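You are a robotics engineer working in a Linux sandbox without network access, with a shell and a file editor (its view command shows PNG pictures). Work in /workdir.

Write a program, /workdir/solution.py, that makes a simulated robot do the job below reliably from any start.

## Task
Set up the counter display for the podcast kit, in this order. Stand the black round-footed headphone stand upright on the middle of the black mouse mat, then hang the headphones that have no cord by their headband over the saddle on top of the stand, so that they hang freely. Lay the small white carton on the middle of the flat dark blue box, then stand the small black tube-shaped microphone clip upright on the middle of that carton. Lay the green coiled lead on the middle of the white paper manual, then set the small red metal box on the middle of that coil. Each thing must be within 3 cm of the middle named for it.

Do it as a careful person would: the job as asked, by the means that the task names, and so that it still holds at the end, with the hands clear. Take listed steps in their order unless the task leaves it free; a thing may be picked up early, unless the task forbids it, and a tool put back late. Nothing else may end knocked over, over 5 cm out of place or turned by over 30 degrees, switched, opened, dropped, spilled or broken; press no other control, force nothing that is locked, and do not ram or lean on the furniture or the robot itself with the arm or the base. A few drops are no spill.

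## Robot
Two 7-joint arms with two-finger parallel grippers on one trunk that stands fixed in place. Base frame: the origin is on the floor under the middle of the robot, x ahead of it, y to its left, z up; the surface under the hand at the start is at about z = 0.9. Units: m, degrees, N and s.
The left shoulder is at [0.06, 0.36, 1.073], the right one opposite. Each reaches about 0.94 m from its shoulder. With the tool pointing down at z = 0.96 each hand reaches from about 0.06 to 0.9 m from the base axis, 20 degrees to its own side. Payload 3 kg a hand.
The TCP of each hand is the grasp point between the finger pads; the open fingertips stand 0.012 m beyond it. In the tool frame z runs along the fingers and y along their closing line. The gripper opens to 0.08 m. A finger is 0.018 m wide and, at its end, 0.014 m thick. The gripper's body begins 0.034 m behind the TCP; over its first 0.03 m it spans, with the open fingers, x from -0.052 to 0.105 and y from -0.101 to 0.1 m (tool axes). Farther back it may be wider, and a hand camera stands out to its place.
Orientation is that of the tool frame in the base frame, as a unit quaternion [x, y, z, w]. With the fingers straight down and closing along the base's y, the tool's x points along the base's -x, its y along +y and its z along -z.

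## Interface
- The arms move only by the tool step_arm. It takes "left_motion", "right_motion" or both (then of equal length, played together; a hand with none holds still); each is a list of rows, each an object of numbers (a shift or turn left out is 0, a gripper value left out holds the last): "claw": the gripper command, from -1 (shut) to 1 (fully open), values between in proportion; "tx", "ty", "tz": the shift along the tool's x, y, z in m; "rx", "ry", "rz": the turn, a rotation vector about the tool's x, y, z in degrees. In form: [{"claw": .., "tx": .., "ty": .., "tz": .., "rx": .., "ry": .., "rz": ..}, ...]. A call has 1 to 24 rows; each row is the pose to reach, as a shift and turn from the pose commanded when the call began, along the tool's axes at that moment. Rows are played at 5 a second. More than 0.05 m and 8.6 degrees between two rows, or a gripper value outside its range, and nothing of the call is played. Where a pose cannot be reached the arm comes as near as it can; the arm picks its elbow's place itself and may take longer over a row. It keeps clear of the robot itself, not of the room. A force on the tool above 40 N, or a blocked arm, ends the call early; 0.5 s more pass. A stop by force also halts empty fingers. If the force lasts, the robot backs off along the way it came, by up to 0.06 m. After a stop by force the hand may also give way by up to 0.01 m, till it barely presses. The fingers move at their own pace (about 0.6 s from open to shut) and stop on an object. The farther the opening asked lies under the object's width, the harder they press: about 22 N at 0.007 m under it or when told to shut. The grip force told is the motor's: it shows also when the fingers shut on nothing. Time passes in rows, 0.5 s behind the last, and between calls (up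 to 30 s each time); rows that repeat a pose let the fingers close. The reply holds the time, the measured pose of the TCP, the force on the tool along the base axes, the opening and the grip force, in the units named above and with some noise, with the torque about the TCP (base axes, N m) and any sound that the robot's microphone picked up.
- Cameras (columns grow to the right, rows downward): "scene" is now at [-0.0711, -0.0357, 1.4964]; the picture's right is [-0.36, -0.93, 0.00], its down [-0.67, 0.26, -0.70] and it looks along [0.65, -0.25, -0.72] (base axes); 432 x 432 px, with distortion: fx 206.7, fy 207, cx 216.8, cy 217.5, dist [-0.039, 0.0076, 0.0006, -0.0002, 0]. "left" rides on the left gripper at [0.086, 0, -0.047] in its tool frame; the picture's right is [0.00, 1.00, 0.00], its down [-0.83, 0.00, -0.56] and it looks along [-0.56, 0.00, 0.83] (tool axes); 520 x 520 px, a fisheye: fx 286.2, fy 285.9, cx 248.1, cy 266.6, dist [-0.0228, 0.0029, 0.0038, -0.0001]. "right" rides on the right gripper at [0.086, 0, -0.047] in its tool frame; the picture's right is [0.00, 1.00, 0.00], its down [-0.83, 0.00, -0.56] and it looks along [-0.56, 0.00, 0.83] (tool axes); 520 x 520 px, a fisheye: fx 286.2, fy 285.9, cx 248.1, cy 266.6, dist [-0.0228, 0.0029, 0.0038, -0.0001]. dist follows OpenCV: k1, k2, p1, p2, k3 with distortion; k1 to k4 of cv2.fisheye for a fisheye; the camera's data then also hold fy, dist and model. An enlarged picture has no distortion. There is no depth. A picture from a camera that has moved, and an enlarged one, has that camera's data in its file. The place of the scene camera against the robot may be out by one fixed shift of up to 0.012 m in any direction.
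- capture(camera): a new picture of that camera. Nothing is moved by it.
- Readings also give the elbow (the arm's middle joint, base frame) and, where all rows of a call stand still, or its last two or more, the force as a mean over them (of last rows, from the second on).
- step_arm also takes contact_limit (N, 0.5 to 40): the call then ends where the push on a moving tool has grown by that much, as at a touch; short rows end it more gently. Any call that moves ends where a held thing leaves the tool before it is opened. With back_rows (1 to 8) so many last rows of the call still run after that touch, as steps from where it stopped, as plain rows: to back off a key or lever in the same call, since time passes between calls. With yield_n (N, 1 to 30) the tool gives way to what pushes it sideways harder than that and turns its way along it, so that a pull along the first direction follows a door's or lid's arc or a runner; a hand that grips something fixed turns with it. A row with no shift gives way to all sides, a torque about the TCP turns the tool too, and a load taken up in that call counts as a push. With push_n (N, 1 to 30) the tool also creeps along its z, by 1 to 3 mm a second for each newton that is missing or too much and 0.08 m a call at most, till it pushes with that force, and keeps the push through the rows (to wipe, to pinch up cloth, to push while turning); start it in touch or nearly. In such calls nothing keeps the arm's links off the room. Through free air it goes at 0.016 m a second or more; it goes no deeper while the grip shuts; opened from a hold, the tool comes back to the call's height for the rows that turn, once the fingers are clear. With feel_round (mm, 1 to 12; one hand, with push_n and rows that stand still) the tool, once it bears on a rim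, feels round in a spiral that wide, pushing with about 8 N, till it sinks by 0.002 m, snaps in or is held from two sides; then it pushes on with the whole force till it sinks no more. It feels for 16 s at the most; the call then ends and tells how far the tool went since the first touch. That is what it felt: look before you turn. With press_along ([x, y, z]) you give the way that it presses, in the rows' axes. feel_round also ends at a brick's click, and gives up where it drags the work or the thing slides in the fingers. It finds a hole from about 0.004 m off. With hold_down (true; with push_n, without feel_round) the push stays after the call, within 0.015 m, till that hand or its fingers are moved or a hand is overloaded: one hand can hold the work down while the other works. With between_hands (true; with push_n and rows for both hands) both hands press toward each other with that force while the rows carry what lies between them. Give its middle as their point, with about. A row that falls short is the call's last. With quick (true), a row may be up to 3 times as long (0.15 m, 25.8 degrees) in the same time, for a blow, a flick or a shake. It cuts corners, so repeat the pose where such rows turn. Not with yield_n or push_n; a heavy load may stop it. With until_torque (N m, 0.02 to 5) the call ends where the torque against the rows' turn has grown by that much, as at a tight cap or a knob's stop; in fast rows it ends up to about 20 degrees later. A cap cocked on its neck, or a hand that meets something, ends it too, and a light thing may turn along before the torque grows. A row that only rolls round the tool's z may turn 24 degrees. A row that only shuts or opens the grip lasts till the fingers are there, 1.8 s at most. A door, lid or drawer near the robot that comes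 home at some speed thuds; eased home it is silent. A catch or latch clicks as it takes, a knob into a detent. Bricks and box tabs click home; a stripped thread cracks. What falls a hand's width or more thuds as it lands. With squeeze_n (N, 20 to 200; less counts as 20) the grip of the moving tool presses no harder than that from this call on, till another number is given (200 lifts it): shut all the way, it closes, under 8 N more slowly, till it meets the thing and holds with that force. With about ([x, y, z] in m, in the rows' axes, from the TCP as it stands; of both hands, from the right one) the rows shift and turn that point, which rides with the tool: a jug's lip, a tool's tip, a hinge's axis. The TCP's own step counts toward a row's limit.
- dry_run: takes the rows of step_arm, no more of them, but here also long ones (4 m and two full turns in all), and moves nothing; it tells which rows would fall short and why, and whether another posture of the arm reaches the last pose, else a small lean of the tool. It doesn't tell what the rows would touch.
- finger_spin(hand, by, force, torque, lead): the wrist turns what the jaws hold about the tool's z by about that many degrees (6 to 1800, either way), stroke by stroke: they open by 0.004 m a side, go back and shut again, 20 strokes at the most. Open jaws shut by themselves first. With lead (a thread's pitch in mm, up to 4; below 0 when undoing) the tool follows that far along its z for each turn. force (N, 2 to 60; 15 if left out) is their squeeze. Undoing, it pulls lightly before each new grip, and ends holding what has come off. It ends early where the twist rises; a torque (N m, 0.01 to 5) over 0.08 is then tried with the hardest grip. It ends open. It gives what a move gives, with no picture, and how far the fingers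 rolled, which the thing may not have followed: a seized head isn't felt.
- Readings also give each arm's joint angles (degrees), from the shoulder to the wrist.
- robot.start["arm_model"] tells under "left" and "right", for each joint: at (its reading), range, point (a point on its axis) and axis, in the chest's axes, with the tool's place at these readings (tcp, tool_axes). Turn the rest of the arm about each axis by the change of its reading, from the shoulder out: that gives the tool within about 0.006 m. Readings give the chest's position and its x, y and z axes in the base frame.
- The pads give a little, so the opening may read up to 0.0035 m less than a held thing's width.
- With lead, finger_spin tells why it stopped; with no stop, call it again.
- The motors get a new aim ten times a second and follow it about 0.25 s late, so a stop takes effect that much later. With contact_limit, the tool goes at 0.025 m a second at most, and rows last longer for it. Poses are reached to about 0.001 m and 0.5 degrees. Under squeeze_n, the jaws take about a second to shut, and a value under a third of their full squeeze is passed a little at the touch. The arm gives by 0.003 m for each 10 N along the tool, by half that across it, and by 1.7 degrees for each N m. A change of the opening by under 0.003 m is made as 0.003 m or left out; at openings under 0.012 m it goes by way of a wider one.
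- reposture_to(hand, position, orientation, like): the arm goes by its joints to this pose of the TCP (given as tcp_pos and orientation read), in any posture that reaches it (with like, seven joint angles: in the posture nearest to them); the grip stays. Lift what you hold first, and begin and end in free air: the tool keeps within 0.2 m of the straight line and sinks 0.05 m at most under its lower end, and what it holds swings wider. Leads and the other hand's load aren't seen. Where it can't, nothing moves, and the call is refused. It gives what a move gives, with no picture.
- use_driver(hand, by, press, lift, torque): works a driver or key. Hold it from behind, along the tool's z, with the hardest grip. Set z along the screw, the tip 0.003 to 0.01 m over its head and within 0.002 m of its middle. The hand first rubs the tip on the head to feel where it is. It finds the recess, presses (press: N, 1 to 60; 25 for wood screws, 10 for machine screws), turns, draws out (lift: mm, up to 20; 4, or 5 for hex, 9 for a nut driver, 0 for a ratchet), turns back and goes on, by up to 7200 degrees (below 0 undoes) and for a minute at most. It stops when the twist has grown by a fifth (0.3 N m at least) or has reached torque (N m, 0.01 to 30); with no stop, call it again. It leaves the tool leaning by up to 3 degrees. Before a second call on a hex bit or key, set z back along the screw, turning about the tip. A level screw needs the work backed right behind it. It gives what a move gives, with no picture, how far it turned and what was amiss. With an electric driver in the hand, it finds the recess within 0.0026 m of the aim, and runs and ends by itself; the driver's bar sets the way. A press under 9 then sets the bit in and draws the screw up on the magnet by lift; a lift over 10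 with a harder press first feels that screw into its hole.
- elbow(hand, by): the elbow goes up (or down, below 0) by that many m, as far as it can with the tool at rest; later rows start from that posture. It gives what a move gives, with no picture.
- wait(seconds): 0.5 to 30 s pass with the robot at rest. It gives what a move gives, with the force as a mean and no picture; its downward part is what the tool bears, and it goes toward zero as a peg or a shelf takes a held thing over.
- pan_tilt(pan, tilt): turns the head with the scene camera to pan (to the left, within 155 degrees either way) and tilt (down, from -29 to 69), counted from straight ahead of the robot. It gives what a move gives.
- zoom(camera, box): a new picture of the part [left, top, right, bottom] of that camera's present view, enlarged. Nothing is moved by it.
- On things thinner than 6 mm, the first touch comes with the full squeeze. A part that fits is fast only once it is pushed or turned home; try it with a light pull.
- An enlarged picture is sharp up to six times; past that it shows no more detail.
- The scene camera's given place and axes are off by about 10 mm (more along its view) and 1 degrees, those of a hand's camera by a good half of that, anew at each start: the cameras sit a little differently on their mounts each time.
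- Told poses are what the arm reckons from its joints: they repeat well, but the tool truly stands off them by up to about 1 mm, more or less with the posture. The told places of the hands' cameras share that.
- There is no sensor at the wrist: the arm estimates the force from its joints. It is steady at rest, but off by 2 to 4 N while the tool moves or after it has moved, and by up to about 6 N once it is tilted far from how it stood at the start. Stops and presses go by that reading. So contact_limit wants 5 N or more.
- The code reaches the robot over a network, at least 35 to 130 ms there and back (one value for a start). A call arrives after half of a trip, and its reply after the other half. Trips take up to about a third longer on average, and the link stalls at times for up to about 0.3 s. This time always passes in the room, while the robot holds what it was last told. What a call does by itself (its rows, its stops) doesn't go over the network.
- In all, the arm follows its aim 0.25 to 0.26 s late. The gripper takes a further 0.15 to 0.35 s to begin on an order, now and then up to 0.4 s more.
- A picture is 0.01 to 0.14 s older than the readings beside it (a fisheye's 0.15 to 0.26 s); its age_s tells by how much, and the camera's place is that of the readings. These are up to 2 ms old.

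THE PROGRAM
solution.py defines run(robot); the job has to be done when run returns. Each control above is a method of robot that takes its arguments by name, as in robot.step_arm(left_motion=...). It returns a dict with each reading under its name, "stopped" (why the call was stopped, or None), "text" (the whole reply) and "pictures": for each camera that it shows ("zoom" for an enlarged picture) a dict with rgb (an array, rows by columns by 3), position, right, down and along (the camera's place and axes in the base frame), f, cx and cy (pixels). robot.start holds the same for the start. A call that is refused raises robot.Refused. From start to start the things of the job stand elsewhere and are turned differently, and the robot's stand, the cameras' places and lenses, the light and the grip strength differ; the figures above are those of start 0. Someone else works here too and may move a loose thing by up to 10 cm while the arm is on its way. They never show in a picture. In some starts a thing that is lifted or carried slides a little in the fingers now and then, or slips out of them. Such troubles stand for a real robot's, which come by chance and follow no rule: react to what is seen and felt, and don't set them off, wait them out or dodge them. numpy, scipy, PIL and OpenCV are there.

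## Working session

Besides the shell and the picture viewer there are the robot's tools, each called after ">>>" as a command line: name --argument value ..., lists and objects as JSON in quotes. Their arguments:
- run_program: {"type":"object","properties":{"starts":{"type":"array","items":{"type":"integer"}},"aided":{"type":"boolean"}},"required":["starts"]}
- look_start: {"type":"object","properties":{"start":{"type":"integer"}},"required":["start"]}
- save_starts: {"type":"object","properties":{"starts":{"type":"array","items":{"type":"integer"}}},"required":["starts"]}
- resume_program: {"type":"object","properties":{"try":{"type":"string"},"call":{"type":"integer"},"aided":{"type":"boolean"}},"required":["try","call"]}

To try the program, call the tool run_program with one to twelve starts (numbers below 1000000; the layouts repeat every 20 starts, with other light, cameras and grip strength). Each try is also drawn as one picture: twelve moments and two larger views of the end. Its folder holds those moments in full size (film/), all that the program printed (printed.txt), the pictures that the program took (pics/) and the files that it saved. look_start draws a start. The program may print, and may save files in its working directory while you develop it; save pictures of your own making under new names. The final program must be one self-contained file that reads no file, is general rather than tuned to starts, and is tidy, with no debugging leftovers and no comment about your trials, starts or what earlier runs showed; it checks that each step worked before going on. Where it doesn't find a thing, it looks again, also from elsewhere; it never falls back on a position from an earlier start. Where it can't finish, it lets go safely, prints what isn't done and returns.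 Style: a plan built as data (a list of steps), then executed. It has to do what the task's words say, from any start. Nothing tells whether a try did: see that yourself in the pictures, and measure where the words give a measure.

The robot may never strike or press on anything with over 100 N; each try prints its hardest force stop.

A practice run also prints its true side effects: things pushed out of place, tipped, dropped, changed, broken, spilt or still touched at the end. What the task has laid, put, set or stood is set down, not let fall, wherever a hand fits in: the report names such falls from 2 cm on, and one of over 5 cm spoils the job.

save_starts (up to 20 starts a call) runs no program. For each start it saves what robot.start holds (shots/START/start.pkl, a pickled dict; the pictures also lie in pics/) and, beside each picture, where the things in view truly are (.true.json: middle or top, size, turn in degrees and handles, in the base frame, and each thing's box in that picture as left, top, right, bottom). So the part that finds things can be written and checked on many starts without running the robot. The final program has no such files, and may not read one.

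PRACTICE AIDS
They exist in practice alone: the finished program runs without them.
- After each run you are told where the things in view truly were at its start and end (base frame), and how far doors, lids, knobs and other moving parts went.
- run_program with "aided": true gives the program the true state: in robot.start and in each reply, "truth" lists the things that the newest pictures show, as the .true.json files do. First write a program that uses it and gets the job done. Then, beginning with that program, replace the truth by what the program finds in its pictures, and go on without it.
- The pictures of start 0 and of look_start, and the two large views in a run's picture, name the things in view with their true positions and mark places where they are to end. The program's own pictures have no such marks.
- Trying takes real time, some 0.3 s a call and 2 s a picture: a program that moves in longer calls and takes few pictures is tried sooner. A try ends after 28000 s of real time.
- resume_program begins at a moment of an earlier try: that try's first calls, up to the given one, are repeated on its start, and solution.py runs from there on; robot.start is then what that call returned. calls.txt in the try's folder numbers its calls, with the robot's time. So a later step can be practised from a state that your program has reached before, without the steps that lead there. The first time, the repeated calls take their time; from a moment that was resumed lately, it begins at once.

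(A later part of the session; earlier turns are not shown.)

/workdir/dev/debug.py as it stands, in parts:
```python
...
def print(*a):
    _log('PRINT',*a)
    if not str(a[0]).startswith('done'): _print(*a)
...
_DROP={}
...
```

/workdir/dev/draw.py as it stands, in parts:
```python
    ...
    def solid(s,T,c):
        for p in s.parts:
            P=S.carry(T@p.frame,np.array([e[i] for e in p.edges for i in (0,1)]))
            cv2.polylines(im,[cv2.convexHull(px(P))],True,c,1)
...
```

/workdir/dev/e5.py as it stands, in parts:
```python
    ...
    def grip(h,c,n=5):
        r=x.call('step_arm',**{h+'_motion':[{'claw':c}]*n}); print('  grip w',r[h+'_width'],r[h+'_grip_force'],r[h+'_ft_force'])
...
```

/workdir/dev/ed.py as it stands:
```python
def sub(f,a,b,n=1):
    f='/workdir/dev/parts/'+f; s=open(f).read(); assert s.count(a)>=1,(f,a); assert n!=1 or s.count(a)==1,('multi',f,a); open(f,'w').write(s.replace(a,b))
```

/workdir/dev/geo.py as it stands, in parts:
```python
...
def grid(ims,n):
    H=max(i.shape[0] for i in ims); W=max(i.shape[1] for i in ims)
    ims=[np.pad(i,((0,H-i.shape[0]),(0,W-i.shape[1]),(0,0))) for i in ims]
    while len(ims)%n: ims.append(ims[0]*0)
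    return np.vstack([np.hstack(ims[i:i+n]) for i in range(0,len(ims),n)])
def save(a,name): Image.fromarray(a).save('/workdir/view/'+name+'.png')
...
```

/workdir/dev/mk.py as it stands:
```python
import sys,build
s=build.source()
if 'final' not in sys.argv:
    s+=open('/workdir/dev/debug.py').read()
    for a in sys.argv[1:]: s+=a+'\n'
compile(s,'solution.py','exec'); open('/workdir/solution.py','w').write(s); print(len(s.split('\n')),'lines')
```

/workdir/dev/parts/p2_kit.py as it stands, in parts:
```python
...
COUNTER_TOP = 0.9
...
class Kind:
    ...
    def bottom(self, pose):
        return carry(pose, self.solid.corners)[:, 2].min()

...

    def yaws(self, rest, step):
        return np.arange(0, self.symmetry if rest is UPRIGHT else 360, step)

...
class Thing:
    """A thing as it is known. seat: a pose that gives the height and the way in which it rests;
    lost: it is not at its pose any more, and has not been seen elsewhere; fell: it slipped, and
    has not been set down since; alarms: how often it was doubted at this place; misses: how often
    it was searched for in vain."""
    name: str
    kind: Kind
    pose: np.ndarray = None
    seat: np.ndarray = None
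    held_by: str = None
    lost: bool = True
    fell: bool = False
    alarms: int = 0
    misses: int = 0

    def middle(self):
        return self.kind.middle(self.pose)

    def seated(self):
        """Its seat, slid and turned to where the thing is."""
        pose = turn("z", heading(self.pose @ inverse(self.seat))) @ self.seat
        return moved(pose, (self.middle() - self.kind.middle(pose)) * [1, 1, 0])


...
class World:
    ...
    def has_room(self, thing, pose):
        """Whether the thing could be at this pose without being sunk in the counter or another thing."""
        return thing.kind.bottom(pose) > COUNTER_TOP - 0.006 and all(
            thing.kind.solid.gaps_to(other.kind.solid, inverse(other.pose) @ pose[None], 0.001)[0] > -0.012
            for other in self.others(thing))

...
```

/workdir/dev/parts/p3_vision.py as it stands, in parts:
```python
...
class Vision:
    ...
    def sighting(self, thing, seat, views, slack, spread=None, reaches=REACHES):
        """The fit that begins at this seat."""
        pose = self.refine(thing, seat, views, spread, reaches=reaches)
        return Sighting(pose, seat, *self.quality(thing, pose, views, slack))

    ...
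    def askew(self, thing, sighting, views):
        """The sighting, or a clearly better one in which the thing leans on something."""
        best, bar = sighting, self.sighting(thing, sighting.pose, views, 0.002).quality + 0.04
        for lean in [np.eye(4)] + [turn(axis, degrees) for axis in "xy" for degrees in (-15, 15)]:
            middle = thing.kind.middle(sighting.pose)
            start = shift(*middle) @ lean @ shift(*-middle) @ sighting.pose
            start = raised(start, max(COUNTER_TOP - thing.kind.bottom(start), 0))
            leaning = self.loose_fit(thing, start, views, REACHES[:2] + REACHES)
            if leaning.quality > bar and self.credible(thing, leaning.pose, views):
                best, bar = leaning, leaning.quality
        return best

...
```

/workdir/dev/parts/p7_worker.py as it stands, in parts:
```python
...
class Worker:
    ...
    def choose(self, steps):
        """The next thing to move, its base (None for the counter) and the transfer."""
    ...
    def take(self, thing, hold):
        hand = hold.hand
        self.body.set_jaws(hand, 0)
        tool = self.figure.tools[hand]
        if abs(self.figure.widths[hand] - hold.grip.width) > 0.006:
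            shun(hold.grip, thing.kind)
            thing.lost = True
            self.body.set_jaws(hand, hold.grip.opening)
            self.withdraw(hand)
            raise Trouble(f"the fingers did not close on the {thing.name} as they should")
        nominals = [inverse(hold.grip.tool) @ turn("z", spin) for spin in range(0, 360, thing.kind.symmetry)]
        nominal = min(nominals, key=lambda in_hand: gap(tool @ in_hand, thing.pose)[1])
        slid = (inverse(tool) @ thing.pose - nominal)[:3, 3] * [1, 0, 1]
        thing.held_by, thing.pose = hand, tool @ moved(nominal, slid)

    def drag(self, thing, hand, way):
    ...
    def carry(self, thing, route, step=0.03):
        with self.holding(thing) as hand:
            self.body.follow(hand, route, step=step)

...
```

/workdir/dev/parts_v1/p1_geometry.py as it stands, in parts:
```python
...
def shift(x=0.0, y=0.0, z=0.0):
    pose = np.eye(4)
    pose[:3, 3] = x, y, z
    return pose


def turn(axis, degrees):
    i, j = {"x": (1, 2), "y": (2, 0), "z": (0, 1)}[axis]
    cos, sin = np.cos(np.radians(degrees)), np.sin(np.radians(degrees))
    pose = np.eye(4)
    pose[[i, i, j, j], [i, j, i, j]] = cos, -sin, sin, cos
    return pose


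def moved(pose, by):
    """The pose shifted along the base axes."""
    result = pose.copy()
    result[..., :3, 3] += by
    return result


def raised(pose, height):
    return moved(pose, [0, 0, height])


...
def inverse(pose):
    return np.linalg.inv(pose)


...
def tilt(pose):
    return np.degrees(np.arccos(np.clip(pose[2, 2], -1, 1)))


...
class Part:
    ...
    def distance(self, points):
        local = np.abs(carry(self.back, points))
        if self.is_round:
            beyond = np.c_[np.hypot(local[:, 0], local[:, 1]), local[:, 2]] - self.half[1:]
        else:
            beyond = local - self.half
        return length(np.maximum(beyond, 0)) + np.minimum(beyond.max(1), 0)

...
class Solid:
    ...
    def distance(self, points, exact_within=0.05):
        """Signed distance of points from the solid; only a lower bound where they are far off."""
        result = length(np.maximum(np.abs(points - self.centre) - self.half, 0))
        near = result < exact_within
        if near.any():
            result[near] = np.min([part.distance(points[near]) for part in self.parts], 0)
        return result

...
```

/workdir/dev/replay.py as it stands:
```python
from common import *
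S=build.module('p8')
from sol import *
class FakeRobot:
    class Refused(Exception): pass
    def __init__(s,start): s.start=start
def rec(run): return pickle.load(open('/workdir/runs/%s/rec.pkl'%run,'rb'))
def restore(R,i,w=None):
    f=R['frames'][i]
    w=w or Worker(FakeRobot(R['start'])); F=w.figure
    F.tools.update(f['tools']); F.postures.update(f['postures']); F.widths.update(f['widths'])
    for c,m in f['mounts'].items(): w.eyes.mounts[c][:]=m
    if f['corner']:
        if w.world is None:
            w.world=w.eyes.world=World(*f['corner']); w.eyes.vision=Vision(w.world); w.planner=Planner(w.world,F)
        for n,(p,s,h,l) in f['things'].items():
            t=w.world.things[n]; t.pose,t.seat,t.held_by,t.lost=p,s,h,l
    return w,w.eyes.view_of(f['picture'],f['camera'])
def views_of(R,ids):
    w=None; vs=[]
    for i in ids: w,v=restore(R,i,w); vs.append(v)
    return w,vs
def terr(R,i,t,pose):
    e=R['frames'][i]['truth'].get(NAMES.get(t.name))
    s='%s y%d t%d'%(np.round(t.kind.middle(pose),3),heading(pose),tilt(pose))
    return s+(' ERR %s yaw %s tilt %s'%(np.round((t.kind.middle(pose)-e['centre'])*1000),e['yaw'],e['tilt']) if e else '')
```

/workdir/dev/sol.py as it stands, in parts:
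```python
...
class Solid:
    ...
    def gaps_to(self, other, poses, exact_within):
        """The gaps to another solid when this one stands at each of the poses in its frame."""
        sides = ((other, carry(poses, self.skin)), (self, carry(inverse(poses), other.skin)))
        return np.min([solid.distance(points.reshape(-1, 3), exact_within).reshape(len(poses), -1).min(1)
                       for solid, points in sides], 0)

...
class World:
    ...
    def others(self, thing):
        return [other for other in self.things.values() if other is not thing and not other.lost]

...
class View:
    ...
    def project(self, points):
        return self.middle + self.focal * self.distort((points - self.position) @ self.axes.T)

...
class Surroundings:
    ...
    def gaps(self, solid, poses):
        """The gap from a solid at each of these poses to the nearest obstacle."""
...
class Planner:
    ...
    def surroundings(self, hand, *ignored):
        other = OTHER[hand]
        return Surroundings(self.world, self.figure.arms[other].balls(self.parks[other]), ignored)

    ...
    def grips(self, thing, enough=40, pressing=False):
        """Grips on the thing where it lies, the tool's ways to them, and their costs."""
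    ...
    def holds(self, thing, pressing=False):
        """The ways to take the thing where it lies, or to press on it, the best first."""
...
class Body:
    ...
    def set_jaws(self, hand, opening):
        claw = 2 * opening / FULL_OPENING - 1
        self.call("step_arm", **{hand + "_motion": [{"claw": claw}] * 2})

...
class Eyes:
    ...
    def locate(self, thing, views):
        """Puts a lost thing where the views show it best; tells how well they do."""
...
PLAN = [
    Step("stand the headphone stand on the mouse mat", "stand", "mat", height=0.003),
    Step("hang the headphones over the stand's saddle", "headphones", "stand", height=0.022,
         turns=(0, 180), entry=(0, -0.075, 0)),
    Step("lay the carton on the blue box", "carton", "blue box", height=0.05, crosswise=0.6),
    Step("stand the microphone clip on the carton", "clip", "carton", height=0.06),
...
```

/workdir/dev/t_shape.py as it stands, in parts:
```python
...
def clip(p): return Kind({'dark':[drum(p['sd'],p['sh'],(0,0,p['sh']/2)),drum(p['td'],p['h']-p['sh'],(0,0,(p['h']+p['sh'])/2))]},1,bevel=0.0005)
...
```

```bash
cd /workdir/dev; grep -n "def distance" -A16 parts/p1_geometry.py; python - <<'E'
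from ed import sub
sub('p2_kit.py','''    def yaws(self, rest, step):''','''    def leanings(self, pose):
        """Poses in which the thing may lean on something, where it looks much as at this one."""
        pivot = shift(*self.middle(pose))
        poses = [pose] + [pivot @ turn(axis, degrees) @ inverse(pivot) @ pose
                          for axis in "xy" for degrees in (-15, 15)]
        if self.axle:
            pivot = shift(0, 0, self.axle)
            rolled = [pose @ pivot @ turn("x", degrees) @ inverse(pivot) for degrees in range(20, 360, 20)]
            poses += [pose for pose in rolled if tilt(pose) < 110]
        return [raised(pose, max(COUNTER_TOP - self.bottom(pose), 0)) for pose in poses]

    def yaws(self, rest, step):''')
sub('p3_vision.py','''        for lean in [np.eye(4)] + [turn(axis, degrees) for axis in "xy" for degrees in (-15, 15)]:
            middle = thing.kind.middle(sighting.pose)
            start = shift(*middle) @ lean @ shift(*-middle) @ sighting.pose
            start = raised(start, max(COUNTER_TOP - thing.kind.bottom(start), 0))
''','''        for start in thing.kind.leanings(sighting.pose):
''')
sub('p2_kit.py','''    it was searched for in vain."""''','''    it was searched for in vain; voids: points at which the fingers have shut on nothing instead."""''')
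sub('p2_kit.py','''    misses: int = 0
''','''    misses: int = 0
    voids: tuple = ()
''')
sub('p2_kit.py','''        """Whether the thing could be at this pose without being sunk in the counter or another thing."""
''','''        """Whether the thing could be at this pose: not sunk in the counter or in another thing, nor
        where the fingers have found nothing."""
        if thing.voids and thing.kind.solid.distance(carry(inverse(pose), thing.voids)).min() < 0.002:
            return False
''')
sub('p7_worker.py','''            thing.lost = True
            self.body.set_jaws(hand, hold.grip.opening)
''','''            thing.lost = True
            if self.figure.widths[hand] < 0.003:
                thing.voids += (tool[:3, 3],)
            self.body.set_jaws(hand, hold.grip.opening)
''')
sub('p7_worker.py','''        thing.held_by, thing.pose = hand, tool @ moved(nominal, slid)
''','''        thing.held_by, thing.pose, thing.voids = hand, tool @ moved(nominal, slid), ()
''')
E
grep -n "^def carry" -A5 parts/p1_geometry.py
cat > t_roll.py <<'E'
from replay import *
R=rec('044_start1036')
w,vs=views_of(R,[0,1,2]); t=w.world.things['headphones']; w.world.things['red box'].lost=False
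t0=time.process_time(); q=w.eyes.locate(t,vs); print(q,terr(R,2,t,t.pose),time.process_time()-t0)
w,vs=views_of(R,[0,1,2]); t=w.world.things['headphones']; w.world.things['red box'].lost=False; t.voids=(np.array([0.524,-0.261,1.102]),)
t0=time.process_time(); q=w.eyes.locate(t,vs); print(q,terr(R,2,t,t.pose),time.process_time()-t0)
print([ (h.hand,round(h.cost,1)) for h in w.planner.holds(t)[:4]])
T=w.choose(PLAN[1:]); print(T[1] and T[1].name,T[2].cost)
E
python t_roll.py
```

```text
127:    def distance(self, points):
128-        local = np.abs(carry(self.back, points))
129-        if self.is_round:
130-            beyond = np.c_[np.hypot(local[:, 0], local[:, 1]), local[:, 2]] - self.half[1:]
131-        else:
132-            beyond = local - self.half
133-        return length(np.maximum(beyond, 0)) + np.minimum(beyond.max(1), 0)
134-
135-    def depth(self, origin, rays):
136-        """How far each ray runs before it enters this part; infinite where it misses."""
137-        slope = self.normals @ rays.T
138-        slope[slope == 0] = 1e-12
139-        reach = (self.offsets - self.normals @ origin)[:, None] / slope
140-        enter = np.where(slope < 0, reach, 0).max(0)
141-        leave = np.where(slope > 0, reach, np.inf).min(0)
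142-        return np.where(enter < leave, enter, np.inf)
143-
--
188:    def distance(self, points, exact_within=0.05):
189-        """Signed distance of points from the solid; only a lower bound where they are far off."""
190-        result = length(np.maximum(np.abs(points - self.centre) - self.half, 0))
191-        near = result < exact_within
192-        if near.any():
193-            result[near] = np.min([part.distance(points[near]) for part in self.parts], 0)
194-        return result
195-
196-    def gaps_to(self, other, poses, exact_within):
197-        """The gaps to another solid when this one stands at each of the poses in its frame."""
198-        sides = ((other, carry(poses, self.skin)), (self, carry(inverse(poses), other.skin)))
199-        return np.min([solid.distance(points.reshape(-1, 3), exact_within).reshape(len(poses), -1).min(1)
200-                       for solid, points in sides], 0)
201-
202-    def depth(self, pose, origin, rays):
203-        """How far rays of the base frame run before they meet the solid at this pose."""
204-        origin, rays = (origin - pose[:3, 3]) @ pose[:3, :3], rays @ pose[:3, :3]
56:def carry(pose, points):
57-    """Points (n, 3) taken through one pose or through an array of poses."""
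58-    return points @ np.swapaxes(pose[..., :3, :3], -1, -2) + pose[..., None, :3, 3]
59-
60-
61-def length(vectors):
0.9541517604970815 [ 0.539 -0.237  0.958] y140 t79 ERR [-1.  0. -1.] yaw -39.0 tilt 79 3.2068215429999993
0.9541517604970815 [ 0.539 -0.237  0.958] y140 t79 ERR [-1.  0. -1.] yaw -39.0 tilt 79 2.598018817
[('right', np.float64(1.0)), ('right', np.float64(1.1)), ('right', np.float64(1.1)), ('right', np.float64(1.1))]
None 5.123637029430032
```

```bash
cd /workdir/dev; python mk.py "_RESUME=('043_start1036',-1)" "_SET={'stand':(shift(0.378,-0.146,0.903)@turn('z',19),False),'headphones':(shift(0.45,-0.33,0.92)@turn('z',-30),True)}"
```

```text
2319 lines
```

>>> resume_program --try "042_start1036" --call 41 --aided true

```text
start 1036: the program ran to its end; ended at 326 s after 140 calls; force stops 0; side effects: none; picture: runs/045_start1036/film.png
truly, at the start (base frame, m): headphone stand middle [0.386, 0.076, 1.011], turned -119.0 degrees; mouse mat middle [0.378, -0.147, 0.901], turned -101.0 degrees; spare headphones middle [0.477, -0.381, 1.004], turned -55.0 degrees; headphone stand saddle top [0.386, 0.076, 1.121], turned -119.0 degrees; microphone carton middle [0.621, -0.07, 0.93], turned 0.0 degrees; adapter box middle [0.765, -0.248, 0.925], turned -178.0 degrees; microphone clip middle [0.634, 0.238, 0.935], turned 149.0 degrees; coiled lead middle [0.794, -0.442, 0.915], turned -80.0 degrees; manual middle [0.511, -0.62, 0.904], turned -113.0 degrees; direct box middle [0.614, -0.44, 0.912], turned -93.0 degrees
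truly, at the end (base frame, m): headphone stand middle [0.378, -0.146, 1.014], turned 19.0 degrees; mouse mat middle [0.378, -0.147, 0.901], turned -101.0 degrees; spare headphones middle [0.378, -0.145, 1.032], turned 21.0 degrees; headphone stand saddle top [0.378, -0.146, 1.124], turned 19.0 degrees; microphone carton middle [0.764, -0.248, 0.98], turned 2.0 degrees; adapter box middle [0.765, -0.248, 0.925], turned -178.0 degrees; microphone clip middle [0.763, -0.25, 1.045], turned 127.0 degrees; coiled lead middle [0.508, -0.622, 0.923], turned -83.0 degrees; manual middle [0.511, -0.621, 0.904], turned -113.0 degrees; direct box middle [0.52, -0.62, 0.95], turned -107.0 degrees; rear case latch middle [0.17, -0.726, 1.174], turned to -0.0 degrees (shut 0.0, open 80.0)
truly, parts that move: rear case latch turns from 0 (shut) to 80 (open) degrees: -0 at the start, -0 to -0 on the way, -0 at the end; channel four treble knob turns from 0 (shut) to 270 (open) degrees: 135 at the start, 135 to 135 on the way, 135 at the end; channel four bass knob turns from 0 (shut) to 270 (open) degrees: 70 at the start, 70 to 70 on the way, 70 at the end; channel four level knob turns from 0 (shut) to 270 (open) degrees: 110 at the start, 110 to 110 on the way, 110 at the end; channel four input slides from 0 (shut) to 0 (open) mm: -0 at the start, -0 to -0 on the way, -0 at the end; channel three treble knob turns from 0 (shut) to 270 (open) degrees: 70 at the start, 70 to 70 on the way, 70 at the end; channel three bass knob turns from 0 (shut) to 270 (open) degrees: 110 at the start, 110 to 110 on the way, 110 at the end; channel three level knob turns from 0 (shut) to 270 (open) degrees: 160 at the start, 160 to 160 on the way, 160 at the end
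lay the carton on the blue box: carton not where it was
lay the coiled lead on the manual: the fingers met something on their way to the coil
```

```bash
cd /workdir/runs/045_start1036; grep "CHOOSE\|PRINT\|LOCATE\|lowered\|held\|REVIEWED" log.txt | cut -c1-200
```

```text
[ 94.3 #5]   LOCATE red box  q 0.95 v 3 at [ 0.614 -0.441  0.912] y86 t0 ERR 0 -1 0 a0 (tilt 0) 0.2s
[ 94.3 #5]   LOCATE headphones  q 0.95 v 3 at [ 0.539 -0.237  0.958] y140 t79 ERR -1 0 -1 a0 (tilt 79) 2.6s
[ 94.3 #5] REVIEWED 2 inf inf inf inf inf 3.4s
[ 94.3 #5] CHOOSE headphones -> counter right cost 1.0/5.1 lean 4 h 7 19.8s
[135.0 #16]   held headphones q 0.88 n 54 moved 0 mm 0 at [ 0.726 -0.685  0.96 ] y-129 t100 ERR -1 -1 1 a0 (tilt 101)
[139.0 #18]   lowered True dz 0.8
[145.5 #24] REVIEWED 1 inf inf inf inf inf 0.5s
[145.5 #24] CHOOSE headphones -> stand right cost 1.1/2.8 lean 10 h 5 1.4s
[168.2 #35]   held headphones q 0.78 n 37 moved 0 mm 0 at [ 0.402 -0.218  1.051] y-161 t0 ERR 1 -1 1 a1 (tilt 1)
[171.5 #39]   held headphones q 0.78 n 33 moved 0 mm 0 at [ 0.381 -0.147  1.051] y-158 t0 ERR 1 -2 1 a0 (tilt 1)
[175.1 #41]   lowered True dz 3.6
[181.7 #47] REVIEWED 1 2 inf inf inf inf 0.9s
[181.7 #47] CHOOSE carton -> blue box right cost 0.0/1.4 lean 0 h 5 2.0s
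[190.6 #52] PRINT lay the carton on the blue box: carton not where it was
[193.6 #56]   LOCATE carton  q 0.97 v 3 at [ 0.569 -0.028  0.931] y3 t0 ERR -1 0 1 a0 (tilt 0) 0.5s
[193.6 #56] REVIEWED 1 1 inf inf inf inf 1.0s
[193.6 #56] CHOOSE carton -> blue box right cost 0.2/1.1 lean 14 h 3 1.4s
[212.5 #66]   held carton q 0.87 n 34 moved 0 mm 0 at [ 0.765 -0.251  1.001] y2 t0 ERR 0 -1 0 a0 (tilt 0)
[216.5 #68]   lowered True dz 0.7
[223.1 #74] REVIEWED 1 2 2 inf inf inf 0.5s
[223.1 #74] CHOOSE clip -> carton right cost 0.8/1.9 lean 29 h 3 0.9s
[243.9 #85]   held clip q 0.83 n 24 moved 0 mm 0 at [ 0.763 -0.25   1.067] y-28 t0 ERR 1 0 0 a0 (tilt 0)
[248.2 #87]   lowered True dz -1.5
[253.9 #93] REVIEWED 1 2 2 2 inf inf 0.5s
[253.9 #93] CHOOSE coil -> manual right cost 0.3/0.8 lean 0 h 5 0.4s
[266.1 #100] PRINT lay the coiled lead on the manual: the fingers met something on their way to the coil
[268.3 #104] REVIEWED 1 2 2 2 inf inf 0.5s
[268.3 #104] CHOOSE coil -> manual right cost 0.5/1.0 lean 14 h 5 0.4s
[285.6 #114]   held coil q 0.93 n 146 moved 0 mm 0 at [ 0.507 -0.62   0.948] y-82 t1 ERR 2 0 0 a0 (tilt 1)
[290.2 #116]   lowered True dz -1.6
[297.1 #122] REVIEWED 1 2 2 3 3 inf 0.5s
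[297.1 #122] CHOOSE red box -> coil right cost 0.0/0.9 lean 0 h 3 0.3s
[313.3 #132]   held red box q 0.81 n 22 moved 0 mm 0 at [ 0.52  -0.62   0.973] y71 t0 ERR 0 -1 0 a0 (tilt 1)
[317.8 #134]   lowered True dz -0.9
[325.5 #140] REVIEWED 1 2 2 3 4 16 1.0s
[325.5 #140] PRINT done: stand the headphone stand on the mouse mat
[325.5 #140] PRINT done: hang the headphones over the stand's saddle
[325.5 #140] PRINT done: lay the carton on the blue box
[325.5 #140] PRINT done: stand the microphone clip on the carton
[325.5 #140] PRINT done: lay the coiled lead on the manual
[325.5 #140] PRINT done: set the red box on the coil
```

```bash
cd /workdir/runs/045_start1036; grep -A12 "253.9 #93. CHOOSE" log.txt | cut -c1-190; cd /workdir/dev; cat >> debug.py <<'E'
_RANDROP=[]
_run3=run
def run(robot):
    rng=np.random.default_rng(int(abs(robot.start['pictures']['scene']['position'][0])*1e6))
    for n in _RANDROP: _DROP[n]=rng.uniform(0,0.7)
    _run3(robot)
E
python mk.py "_RANDROP=['headphones']" "_ONLY=['stand','headphones']"
```

```text
[253.9 #93] CHOOSE coil -> manual right cost 0.3/0.8 lean 0 h 5 0.4s
[258.1 #94] reposture_to r dq 1 [ 0.728 -0.448  1.046] w 0.065 g 0.1 F [0.1, -0.3, 0.7] 
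[258.1 #95] capture right frame 39
[258.1 #95]   follow coil  q 0.86 n 312 moved 2 mm 2 at [ 0.793 -0.442  0.915] y-84 t0 ERR -1 0 0 a-4 (tilt 0)
[260.5 #96] step_arm r rows 4 [ 0.731 -0.446  0.977] w 0.0341 g 0.1 F [0.0, -0.1, -1.4] 
[260.5 #97] capture right frame 40
[260.5 #97]   follow coil  q 0.84 n 264 moved 1 mm 2 at [ 0.794 -0.442  0.915] y-82 t0 ERR 0 0 0 a-3 (tilt 0)
[261.8 #98] step_arm r rows 2 [ 0.732 -0.451  0.966] w 0.0341 g 0.0 F [0.7, 0.7, -0.1] 
[264.3 #99] step_arm r rows 9 guard [ 0.732 -0.45   0.93 ] w 0.0341 g 0.0 F [1.9, 0.2, 0.6] stopped in row 9 (right hand): the force on the tool changed by as much as was asked; the commande
[266.1 #100] step_arm r rows 6 [ 0.731 -0.449  1.047] w 0.0341 g 0.0 F [1.4, -0.2, -0.1] 
[266.1 #100] PRINT lay the coiled lead on the manual: the fingers met something on their way to the coil
[268.3 #101] reposture_to r dq 1 [ 0.38 -0.5   1.42] w 0.0341 g 0.1 F [1.7, -0.8, 0.0] 
[268.3 #102] capture left frame 41
2325 lines
```

>>> run_program --starts '[100,102,105,107,109,111,113,116]' --aided true

```text
start 100: the program ran to its end; ended at 151 s after 89 calls; force stops 0; side effects: none; picture: runs/046_start100/film.png
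truly, at the start (base frame, m): headphone stand middle [0.524, 0.048, 1.011], turned 173.0 degrees; mouse mat middle [0.362, -0.203, 0.901], turned -48.0 degrees; spare headphones middle [0.371, -0.469, 1.004], turned 99.0 degrees; headphone stand saddle top [0.524, 0.048, 1.121], turned 173.0 degrees; microphone carton middle [0.631, -0.161, 0.93], turned 0.0 degrees; adapter box middle [0.745, -0.424, 0.925], turned 169.0 degrees; microphone clip middle [0.349, 0.101, 0.935], turned 75.0 degrees; coiled lead middle [0.74, -0.658, 0.915], turned 140.0 degrees; manual middle [0.448, -0.734, 0.907], turned 78.0 degrees; direct box middle [0.594, -0.572, 0.912], turned 80.0 degrees
truly, at the end (base frame, m): headphone stand middle [0.364, -0.203, 1.014], turned 42.0 degrees; mouse mat middle [0.362, -0.203, 0.901], turned -47.0 degrees; spare headphones middle [0.367, -0.206, 1.032], turned -139.0 degrees; headphone stand saddle top [0.364, -0.203, 1.124], turned 42.0 degrees; microphone carton middle [0.631, -0.161, 0.93], turned 0.0 degrees; adapter box middle [0.745, -0.424, 0.925], turned 168.0 degrees; microphone clip middle [0.349, 0.101, 0.935], turned 75.0 degrees; coiled lead middle [0.74, -0.658, 0.915], turned 140.0 degrees; manual middle [0.448, -0.734, 0.907], turned 78.0 degrees; direct box middle [0.594, -0.572, 0.912], turned 80.0 degrees; boom forearm middle [0.149, 0.595, 1.275], turned to -0.0 degrees (shut -40.0, open 60.0)
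truly, parts that move: rear case latch turns from 0 (shut) to 80 (open) degrees: -0 at the start, -0 to -0 on the way, -0 at the end; boom forearm turns from -40 (shut) to 60 (open) degrees: -0 at the start, -0 to -0 on the way, -0 at the end; channel four level knob turns from 0 (shut) to 270 (open) degrees: 110 at the start, 110 to 110 on the way, 110 at the end; channel four bass knob turns from 0 (shut) to 270 (open) degrees: 70 at the start, 70 to 70 on the way, 70 at the end; channel four treble knob turns from 0 (shut) to 270 (open) degrees: 135 at the start, 135 to 135 on the way, 135 at the end; channel three level knob turns from 0 (shut) to 270 (open) degrees: 160 at the start, 160 to 160 on the way, 160 at the end; channel three bass knob turns from 0 (shut) to 270 (open) degrees: 110 at the start, 110 to 110 on the way, 110 at the end; channel three treble knob turns from 0 (shut) to 270 (open) degrees: 70 at the start, 70 to 70 on the way, 70 at the end
hang the headphones over the stand's saddle: headphones slipped in the fingers

start 102: the program ran to its end; ended at 146 s after 85 calls; force stops 0; side effects: none; picture: runs/046_start102/film.png
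truly, at the start (base frame, m): headphone stand middle [0.29, 0.165, 1.011], turned 40.0 degrees; mouse mat middle [0.397, -0.042, 0.901], turned -163.0 degrees; spare headphones middle [0.38, -0.398, 1.004], turned -122.0 degrees; headphone stand saddle top [0.29, 0.165, 1.121], turned 40.0 degrees; microphone carton middle [0.599, 0.101, 0.93], turned 0.0 degrees; adapter box middle [0.641, -0.262, 0.925], turned -128.0 degrees; microphone clip middle [0.435, 0.23, 0.935], turned -74.0 degrees; coiled lead middle [0.68, -0.707, 0.915], turned -136.0 degrees; manual middle [0.361, -0.728, 0.907], turned 159.0 degrees; direct box middle [0.741, -0.428, 0.912], turned -168.0 degrees
truly, at the end (base frame, m): headphone stand middle [0.397, -0.042, 1.014], turned 17.0 degrees; mouse mat middle [0.397, -0.042, 0.901], turned -163.0 degrees; spare headphones middle [0.397, -0.045, 1.032], turned 16.0 degrees; headphone stand saddle top [0.397, -0.043, 1.124], turned 17.0 degrees; microphone carton middle [0.599, 0.101, 0.93], turned 0.0 degrees; adapter box middle [0.641, -0.262, 0.925], turned -128.0 degrees; microphone clip middle [0.435, 0.23, 0.935], turned -74.0 degrees; coiled lead middle [0.68, -0.707, 0.915], turned -136.0 degrees; manual middle [0.361, -0.728, 0.907], turned 159.0 degrees; direct box middle [0.741, -0.428, 0.912], turned -168.0 degrees
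truly, parts that move: rear case latch turns from 0 (shut) to 80 (open) degrees: -0 at the start, -0 to -0 on the way, -0 at the end; channel four level knob turns from 0 (shut) to 270 (open) degrees: 110 at the start, 110 to 110 on the way, 110 at the end; channel three level knob turns from 0 (shut) to 270 (open) degrees: 160 at the start, 160 to 160 on the way, 160 at the end; channel four bass knob turns from 0 (shut) to 270 (open) degrees: 70 at the start, 70 to 70 on the way, 70 at the end; channel two level knob turns from 0 (shut) to 270 (open) degrees: 135 at the start, 135 to 135 on the way, 135 at the end; channel three bass knob turns from 0 (shut) to 270 (open) degrees: 110 at the start, 110 to 110 on the way, 110 at the end; channel four treble knob turns from 0 (shut) to 270 (open) degrees: 135 at the start, 135 to 135 on the way, 135 at the end
hang the headphones over the stand's saddle: headphones slipped in the fingers

start 105: the program ran to its end; ended at 387 s after 78 calls; force stops 0; side effects: none; picture: runs/046_start105/film.png
truly, at the start (base frame, m): headphone stand middle [0.334, 0.101, 1.011], turned 106.0 degrees; mouse mat middle [0.372, -0.178, 0.901], turned 85.0 degrees; spare headphones middle [0.302, -0.413, 1.004], turned 118.0 degrees; headphone stand saddle top [0.334, 0.101, 1.121], turned 106.0 degrees; microphone carton middle [0.534, -0.133, 0.93], turned 0.0 degrees; adapter box middle [0.662, -0.348, 0.925], turned 10.0 degrees; microphone clip middle [0.36, 0.308, 0.935], turned -167.0 degrees; coiled lead middle [0.687, -0.653, 0.915], turned -81.0 degrees; manual middle [0.392, -0.692, 0.907], turned -69.0 degrees; direct box middle [0.566, -0.603, 0.912], turned -98.0 degrees
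truly, at the end (base frame, m): headphone stand middle [0.373, -0.175, 1.014], turned -5.0 degrees; mouse mat middle [0.372, -0.178, 0.901], turned 85.0 degrees; spare headphones middle [0.399, -0.225, 0.944], turned 162.0 degrees; headphone stand saddle top [0.373, -0.175, 1.124], turned -5.0 degrees; microphone carton middle [0.534, -0.133, 0.93], turned 0.0 degrees; adapter box middle [0.662, -0.348, 0.925], turned 10.0 degrees; microphone clip middle [0.36, 0.308, 0.935], turned -167.0 degrees; coiled lead middle [0.687, -0.653, 0.915], turned -81.0 degrees; manual middle [0.392, -0.692, 0.907], turned -69.0 degrees; direct box middle [0.566, -0.603, 0.912], turned -98.0 degrees
truly, parts that move: rear case latch turns from 0 (shut) to 80 (open) degrees: -0 at the start, -0 to -0 on the way, -0 at the end; channel four level knob turns from 0 (shut) to 270 (open) degrees: 110 at the start, 110 to 110 on the way, 110 at the end; channel four bass knob turns from 0 (shut) to 270 (open) degrees: 70 at the start, 70 to 70 on the way, 70 at the end; channel three level knob turns from 0 (shut) to 270 (open) degrees: 160 at the start, 160 to 160 on the way, 160 at the end; channel three bass knob turns from 0 (shut) to 270 (open) degrees: 110 at the start, 110 to 110 on the way, 110 at the end; channel four treble knob turns from 0 (shut) to 270 (open) degrees: 135 at the start, 135 to 135 on the way, 135 at the end; channel two level knob turns from 0 (shut) to 270 (open) degrees: 135 at the start, 135 to 135 on the way, 135 at the end; case lid turns from 0 (shut) to 88 (open) degrees: 0 at the start, 0 to 0 on the way, 0 at the end
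hang the headphones over the stand's saddle: headphones slipped in the fingers
hang the headphones over the stand's saddle: no way to move the headphones
hang the headphones over the stand's saddle: no way to move the headphones
hang the headphones over the stand's saddle: no way to move the headphones
hang the headphones over the stand's saddle: no way to move the headphones
hang the headphones over the stand's saddle: no way to move the headphones
hang the headphones over the stand's saddle: no way to move the headphones
hang the headphones over the stand's saddle: no way to move the headphones
hang the headphones over the stand's saddle: no way to move the headphones
hang the headphones over the stand's saddle: no way to move the headphones
hang the headphones over the stand's saddle: no way to move the headphones
hang the headphones over the stand's saddle: no way to move the headphones
NOT DONE: hang the headphones over the stand's saddle

start 107: the program ran to its end; ended at 124 s after 67 calls; force stops 0; side effects: none; picture: runs/046_start107/film.png
truly, at the start (base frame, m): headphone stand middle [0.491, 0.019, 1.011], turned 89.0 degrees; mouse mat middle [0.344, -0.171, 0.901], turned 150.0 degrees; spare headphones middle [0.354, -0.363, 1.004], turned -169.0 degrees; headphone stand saddle top [0.491, 0.019, 1.121], turned 89.0 degrees; microphone carton middle [0.678, -0.052, 0.93], turned 0.0 degrees; adapter box middle [0.747, -0.331, 0.925], turned 18.0 degrees; microphone clip middle [0.266, 0.086, 0.935], turned 34.0 degrees; coiled lead middle [0.667, -0.696, 0.915], turned -66.0 degrees; manual middle [0.452, -0.709, 0.906], turned -88.0 degrees; direct box middle [0.579, -0.374, 0.912], turned 78.0 degrees
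truly, at the end (base frame, m): headphone stand middle [0.345, -0.171, 1.014], turned 30.0 degrees; mouse mat middle [0.344, -0.171, 0.901], turned 150.0 degrees; spare headphones middle [0.347, -0.175, 1.032], turned 28.0 degrees; headphone stand saddle top [0.345, -0.171, 1.124], turned 30.0 degrees; microphone carton middle [0.678, -0.052, 0.93], turned 0.0 degrees; adapter box middle [0.747, -0.331, 0.925], turned 18.0 degrees; microphone clip middle [0.266, 0.086, 0.935], turned 34.0 degrees; coiled lead middle [0.667, -0.696, 0.915], turned -66.0 degrees; manual middle [0.452, -0.709, 0.907], turned -88.0 degrees; direct box middle [0.579, -0.374, 0.912], turned 78.0 degrees
truly, parts that move: rear case latch turns from 0 (shut) to 80 (open) degrees: -0 at the start, -0 to -0 on the way, -0 at the end; channel four level knob turns from 0 (shut) to 270 (open) degrees: 110 at the start, 110 to 110 on the way, 110 at the end; channel four bass knob turns from 0 (shut) to 270 (open) degrees: 70 at the start, 70 to 70 on the way, 70 at the end; channel four treble knob turns from 0 (shut) to 270 (open) degrees: 135 at the start, 135 to 135 on the way, 135 at the end; channel three level knob turns from 0 (shut) to 270 (open) degrees: 160 at the start, 160 to 160 on the way, 160 at the end; channel three bass knob turns from 0 (shut) to 270 (open) degrees: 110 at the start, 110 to 110 on the way, 110 at the end; channel four input slides from 0 (shut) to 0 (open) mm: -0 at the start, -0 to -0 on the way, -0 at the end
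hang the headphones over the stand's saddle: headphones slipped in the fingers

start 109: the program ran to its end; ended at 210 s after 112 calls; force stops 0; side effects: none; picture: runs/046_start109/film.png
truly, at the start (base frame, m): headphone stand middle [0.348, 0.14, 1.011], turned 107.0 degrees; mouse mat middle [0.302, -0.083, 0.901], turned 69.0 degrees; spare headphones middle [0.412, -0.308, 1.004], turned -86.0 degrees; headphone stand saddle top [0.348, 0.14, 1.121], turned 107.0 degrees; microphone carton middle [0.537, 0.214, 0.93], turned 0.0 degrees; adapter box middle [0.611, -0.234, 0.925], turned -70.0 degrees; microphone clip middle [0.397, 0.25, 0.935], turned 176.0 degrees; coiled lead middle [0.735, -0.64, 0.915], turned -178.0 degrees; manual middle [0.374, -0.551, 0.909], turned 118.0 degrees; direct box middle [0.684, -0.401, 0.912], turned -39.0 degrees
truly, at the end (base frame, m): headphone stand middle [0.299, -0.084, 1.014], turned 39.0 degrees; mouse mat middle [0.302, -0.083, 0.901], turned 69.0 degrees; spare headphones middle [0.298, -0.082, 1.032], turned 38.0 degrees; headphone stand saddle top [0.3, -0.084, 1.124], turned 39.0 degrees; microphone carton middle [0.537, 0.214, 0.93], turned 0.0 degrees; adapter box middle [0.612, -0.233, 0.925], turned -70.0 degrees; microphone clip middle [0.397, 0.25, 0.935], turned 176.0 degrees; coiled lead middle [0.735, -0.64, 0.915], turned -178.0 degrees; manual middle [0.374, -0.551, 0.909], turned 118.0 degrees; direct box middle [0.684, -0.401, 0.912], turned -39.0 degrees
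truly, parts that move: rear case latch turns from 0 (shut) to 80 (open) degrees: -0 at the start, -0 to -0 on the way, -0 at the end; channel four level knob turns from 0 (shut) to 270 (open) degrees: 110 at the start, 110 to 110 on the way, 110 at the end; channel four bass knob turns from 0 (shut) to 270 (open) degrees: 70 at the start, 70 to 70 on the way, 70 at the end; channel three level knob turns from 0 (shut) to 270 (open) degrees: 160 at the start, 160 to 160 on the way, 160 at the end; channel four treble knob turns from 0 (shut) to 270 (open) degrees: 135 at the start, 135 to 135 on the way, 135 at the end; channel three bass knob turns from 0 (shut) to 270 (open) degrees: 110 at the start, 110 to 110 on the way, 110 at the end; channel two level knob turns from 0 (shut) to 270 (open) degrees: 135 at the start, 135 to 135 on the way, 135 at the end; channel four input slides from 0 (shut) to 0 (open) mm: -0 at the start, -0 to -0 on the way, -0 at the end
stand the headphone stand on the mouse mat: stand not where it was
hang the headphones over the stand's saddle: headphones slipped in the fingers
hang the headphones over the stand's saddle: headphones slipped in the fingers

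start 111: the program ran to its end; ended at 174 s after 85 calls; force stops 0; side effects: none; picture: runs/046_start111/film.png
truly, at the start (base frame, m): headphone stand middle [0.501, 0.269, 1.011], turned 85.0 degrees; mouse mat middle [0.443, 0.021, 0.901], turned -179.0 degrees; spare headphones middle [0.426, -0.184, 1.004], turned -176.0 degrees; headphone stand saddle top [0.501, 0.269, 1.121], turned 85.0 degrees; microphone carton middle [0.71, 0.169, 0.93], turned 0.0 degrees; adapter box middle [0.779, -0.126, 0.925], turned 50.0 degrees; microphone clip middle [0.34, 0.226, 0.935], turned 65.0 degrees; coiled lead middle [0.708, -0.484, 0.915], turned -86.0 degrees; manual middle [0.493, -0.6, 0.907], turned 61.0 degrees; direct box middle [0.781, -0.361, 0.912], turned 154.0 degrees
truly, at the end (base frame, m): headphone stand middle [0.442, 0.022, 1.014], turned 1.0 degrees; mouse mat middle [0.443, 0.021, 0.901], turned -179.0 degrees; spare headphones middle [0.443, 0.027, 1.032], turned 1.0 degrees; headphone stand saddle top [0.442, 0.022, 1.124], turned 1.0 degrees; microphone carton middle [0.71, 0.169, 0.93], turned 0.0 degrees; adapter box middle [0.779, -0.126, 0.925], turned 50.0 degrees; microphone clip middle [0.34, 0.226, 0.935], turned 65.0 degrees; coiled lead middle [0.708, -0.484, 0.915], turned -86.0 degrees; manual middle [0.493, -0.6, 0.907], turned 61.0 degrees; direct box middle [0.781, -0.361, 0.912], turned 154.0 degrees; rear case latch middle [0.171, -0.726, 1.174], turned to -0.0 degrees (shut 0.0, open 80.0)
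truly, parts that move: rear case latch turns from 0 (shut) to 80 (open) degrees: -0 at the start, -0 to -0 on the way, -0 at the end; channel four level knob turns from 0 (shut) to 270 (open) degrees: 110 at the start, 110 to 110 on the way, 110 at the end; channel four bass knob turns from 0 (shut) to 270 (open) degrees: 70 at the start, 70 to 70 on the way, 70 at the end; channel three level knob turns from 0 (shut) to 270 (open) degrees: 160 at the start, 160 to 160 on the way, 160 at the end; channel four treble knob turns from 0 (shut) to 270 (open) degrees: 135 at the start, 135 to 135 on the way, 135 at the end; channel three bass knob turns from 0 (shut) to 270 (open) degrees: 110 at the start, 110 to 110 on the way, 110 at the end; channel three treble knob turns from 0 (shut) to 270 (open) degrees: 70 at the start, 70 to 70 on the way, 70 at the end
hang the headphones over the stand's saddle: headphones slipped in the fingers

start 113: the program ran to its end; ended at 168 s after 85 calls; force stops 0; side effects: none; picture: runs/046_start113/film.png
truly, at the start (base frame, m): headphone stand middle [0.446, 0.269, 1.011], turned 105.0 degrees; mouse mat middle [0.4, 0.054, 0.901], turned -90.0 degrees; spare headphones middle [0.336, -0.128, 1.004], turned -155.0 degrees; headphone stand saddle top [0.446, 0.269, 1.121], turned 105.0 degrees; microphone carton middle [0.622, 0.243, 0.93], turned 0.0 degrees; adapter box middle [0.656, -0.061, 0.925], turned 91.0 degrees; microphone clip middle [0.468, 0.392, 0.935], turned -117.0 degrees; coiled lead middle [0.717, -0.539, 0.915], turned 11.0 degrees; manual middle [0.363, -0.646, 0.907], turned 44.0 degrees; direct box middle [0.609, -0.214, 0.912], turned -103.0 degrees
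truly, at the end (base frame, m): headphone stand middle [0.4, 0.055, 1.014], turned 0.0 degrees; mouse mat middle [0.4, 0.054, 0.901], turned -90.0 degrees; spare headphones middle [0.4, 0.059, 1.032], turned 1.0 degrees; headphone stand saddle top [0.4, 0.054, 1.124], turned 0.0 degrees; microphone carton middle [0.622, 0.243, 0.93], turned 0.0 degrees; adapter box middle [0.656, -0.061, 0.925], turned 91.0 degrees; microphone clip middle [0.468, 0.392, 0.935], turned -117.0 degrees; coiled lead middle [0.717, -0.539, 0.915], turned 11.0 degrees; manual middle [0.363, -0.646, 0.907], turned 44.0 degrees; direct box middle [0.609, -0.214, 0.912], turned -103.0 degrees; rear case latch middle [0.121, -0.726, 1.174], turned to -0.0 degrees (shut 0.0, open 80.0)
truly, parts that move: rear case latch turns from 0 (shut) to 80 (open) degrees: -0 at the start, -0 to -0 on the way, -0 at the end; channel four level knob turns from 0 (shut) to 270 (open) degrees: 110 at the start, 110 to 110 on the way, 110 at the end; channel four bass knob turns from 0 (shut) to 270 (open) degrees: 70 at the start, 70 to 70 on the way, 70 at the end; channel four treble knob turns from 0 (shut) to 270 (open) degrees: 135 at the start, 135 to 135 on the way, 135 at the end; channel three level knob turns from 0 (shut) to 270 (open) degrees: 160 at the start, 160 to 160 on the way, 160 at the end; channel three bass knob turns from 0 (shut) to 270 (open) degrees: 110 at the start, 110 to 110 on the way, 110 at the end; channel three treble knob turns from 0 (shut) to 270 (open) degrees: 70 at the start, 70 to 70 on the way, 70 at the end; channel four input slides from 0 (shut) to 0 (open) mm: -0 at the start, -0 to -0 on the way, -0 at the end
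hang the headphones over the stand's saddle: headphones slipped in the fingers

start 116: the program ran to its end; ended at 192 s after 103 calls; force stops 0; side effects: none; picture: runs/046_start116/film.png
truly, at the start (base frame, m): headphone stand middle [0.386, 0.076, 1.011], turned -118.0 degrees; mouse mat middle [0.378, -0.147, 0.901], turned -101.0 degrees; spare headphones middle [0.477, -0.381, 1.004], turned -55.0 degrees; headphone stand saddle top [0.386, 0.076, 1.121], turned -118.0 degrees; microphone carton middle [0.621, -0.07, 0.93], turned 0.0 degrees; adapter box middle [0.765, -0.248, 0.925], turned -178.0 degrees; microphone clip middle [0.634, 0.238, 0.935], turned 149.0 degrees; coiled lead middle [0.794, -0.442, 0.915], turned -80.0 degrees; manual middle [0.511, -0.62, 0.904], turned -113.0 degrees; direct box middle [0.614, -0.44, 0.912], turned -93.0 degrees
truly, at the end (base frame, m): headphone stand middle [0.377, -0.146, 1.014], turned 20.0 degrees; mouse mat middle [0.378, -0.147, 0.901], turned -101.0 degrees; spare headphones middle [0.376, -0.144, 1.032], turned 17.0 degrees; headphone stand saddle top [0.377, -0.146, 1.124], turned 20.0 degrees; microphone carton middle [0.621, -0.069, 0.93], turned 0.0 degrees; adapter box middle [0.765, -0.248, 0.925], turned -178.0 degrees; microphone clip middle [0.634, 0.238, 0.935], turned 149.0 degrees; coiled lead middle [0.794, -0.442, 0.915], turned -80.0 degrees; manual middle [0.511, -0.62, 0.904], turned -113.0 degrees; direct box middle [0.614, -0.44, 0.912], turned -93.0 degrees; rear case latch middle [0.171, -0.726, 1.174], turned to -0.0 degrees (shut 0.0, open 80.0)
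truly, parts that move: rear case latch turns from 0 (shut) to 80 (open) degrees: -0 at the start, -0 to -0 on the way, -0 at the end; channel four level knob turns from 0 (shut) to 270 (open) degrees: 110 at the start, 110 to 110 on the way, 110 at the end; channel four bass knob turns from 0 (shut) to 270 (open) degrees: 70 at the start, 70 to 70 on the way, 70 at the end; channel three level knob turns from 0 (shut) to 270 (open) degrees: 160 at the start, 160 to 160 on the way, 160 at the end; channel four treble knob turns from 0 (shut) to 270 (open) degrees: 135 at the start, 135 to 135 on the way, 135 at the end; channel three bass knob turns from 0 (shut) to 270 (open) degrees: 110 at the start, 110 to 110 on the way, 110 at the end; channel two level knob turns from 0 (shut) to 270 (open) degrees: 135 at the start, 135 to 135 on the way, 135 at the end; case lid turns from 0 (shut) to 88 (open) degrees: 0 at the start, 0 to 0 on the way, 0 at the end
hang the headphones over the stand's saddle: headphones slipped in the fingers
hang the headphones over the stand's saddle: headphones not where it was
```

```bash
cd /workdir/runs/046_start105; grep "CHOOSE\|PRINT\|LOCATE\|PRACT" log.txt | cut -c1-170 | head -8; cd /workdir/dev; cat > t_105.py <<'E'
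from replay import *
R=rec('046_start105'); n=len(R['frames'])
w,vs=views_of(R,[n-3,n-2,n-1]); t=w.world.things['headphones']; P=w.planner
ims=[]
for v in vs:
    c=v.project(t.middle()[None])[0]; im=gam(v.picture['rgb']); r=70 if v.camera!='scene' else 55
    x,y=np.clip(c.astype(int),r,im.shape[0]-r); ims.append(cv2.resize(im[y-r:y+r,x-r:x+r],(400,400),interpolation=cv2.INTER_CUBIC))
save(grid(ims,3),'a')
print(terr(R,n-1,t,t.pose))
g=P.grips(t); print('grips',len(g[0]),g[2][:5]); H=P.holds(t); print('holds',len(H),[(h.hand,round(h.cost,1)) for h in H[:3]])
print('gap',P.surroundings('left',t).gaps(t.kind.solid,np.array([raised(t.pose,h) for h in (0,.01,.03,.05,.075,.1,.13)])))
for o in w.world.others(t):
    d=t.kind.solid.gaps_to(o.kind.solid,(inverse(o.pose)@np.array([raised(t.pose,h) for h in (0,.01,.03,.05,.075,.1,.13)])),.1)
    if d.min()<0.03: print(o.name,d)
E
python t_105.py
```

```text
[ 11.3 #9] CHOOSE stand -> mat left cost 0.0/0.9 lean 0 h 3 0.4s
[ 66.8 #28] CHOOSE headphones -> stand right cost 0.2/1.1 lean 15 h 2 0.2s
[ 81.9 #37] PRACTICE DROP headphones
[ 87.7 #41] PRINT hang the headphones over the stand's saddle: headphones slipped in the fingers
[ 90.4 #45]   LOCATE headphones  q 0.91 v 3 at [ 0.4   -0.224  0.944] y162 t95 ERR 1 1 0 a1 (tilt 96) 3.4s
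[ 90.4 #45] PRINT hang the headphones over the stand's saddle: no way to move the headphones
[ 90.4 #48] PRINT hang the headphones over the stand's saddle: no way to move the headphones
[ 90.4 #51] PRINT hang the headphones over the stand's saddle: no way to move the headphones
[ 0.4   -0.224  0.944] y162 t95 ERR [ 1.  1. -0.] yaw 162.0 tilt 96
grips 13 [1.5904 1.5904 1.0516 1.0516 1.0516]
holds 28 [('right', np.float64(1.4)), ('right', np.float64(1.5)), ('right', np.float64(1.7))]
gap [-0.001  -0.0005 -0.0005 -0.0004 -0.0004 -0.0003 -0.0003]
carton [0.0033 0.0036 0.0043 0.0103 0.0346 0.0595 0.0895]
mat [-0.0003  0.0097  0.0297  0.0497  0.0747  0.0997  0.1144]
stand [-0.0005 -0.0005 -0.0005 -0.0004 -0.0004 -0.0003 -0.0003]
```

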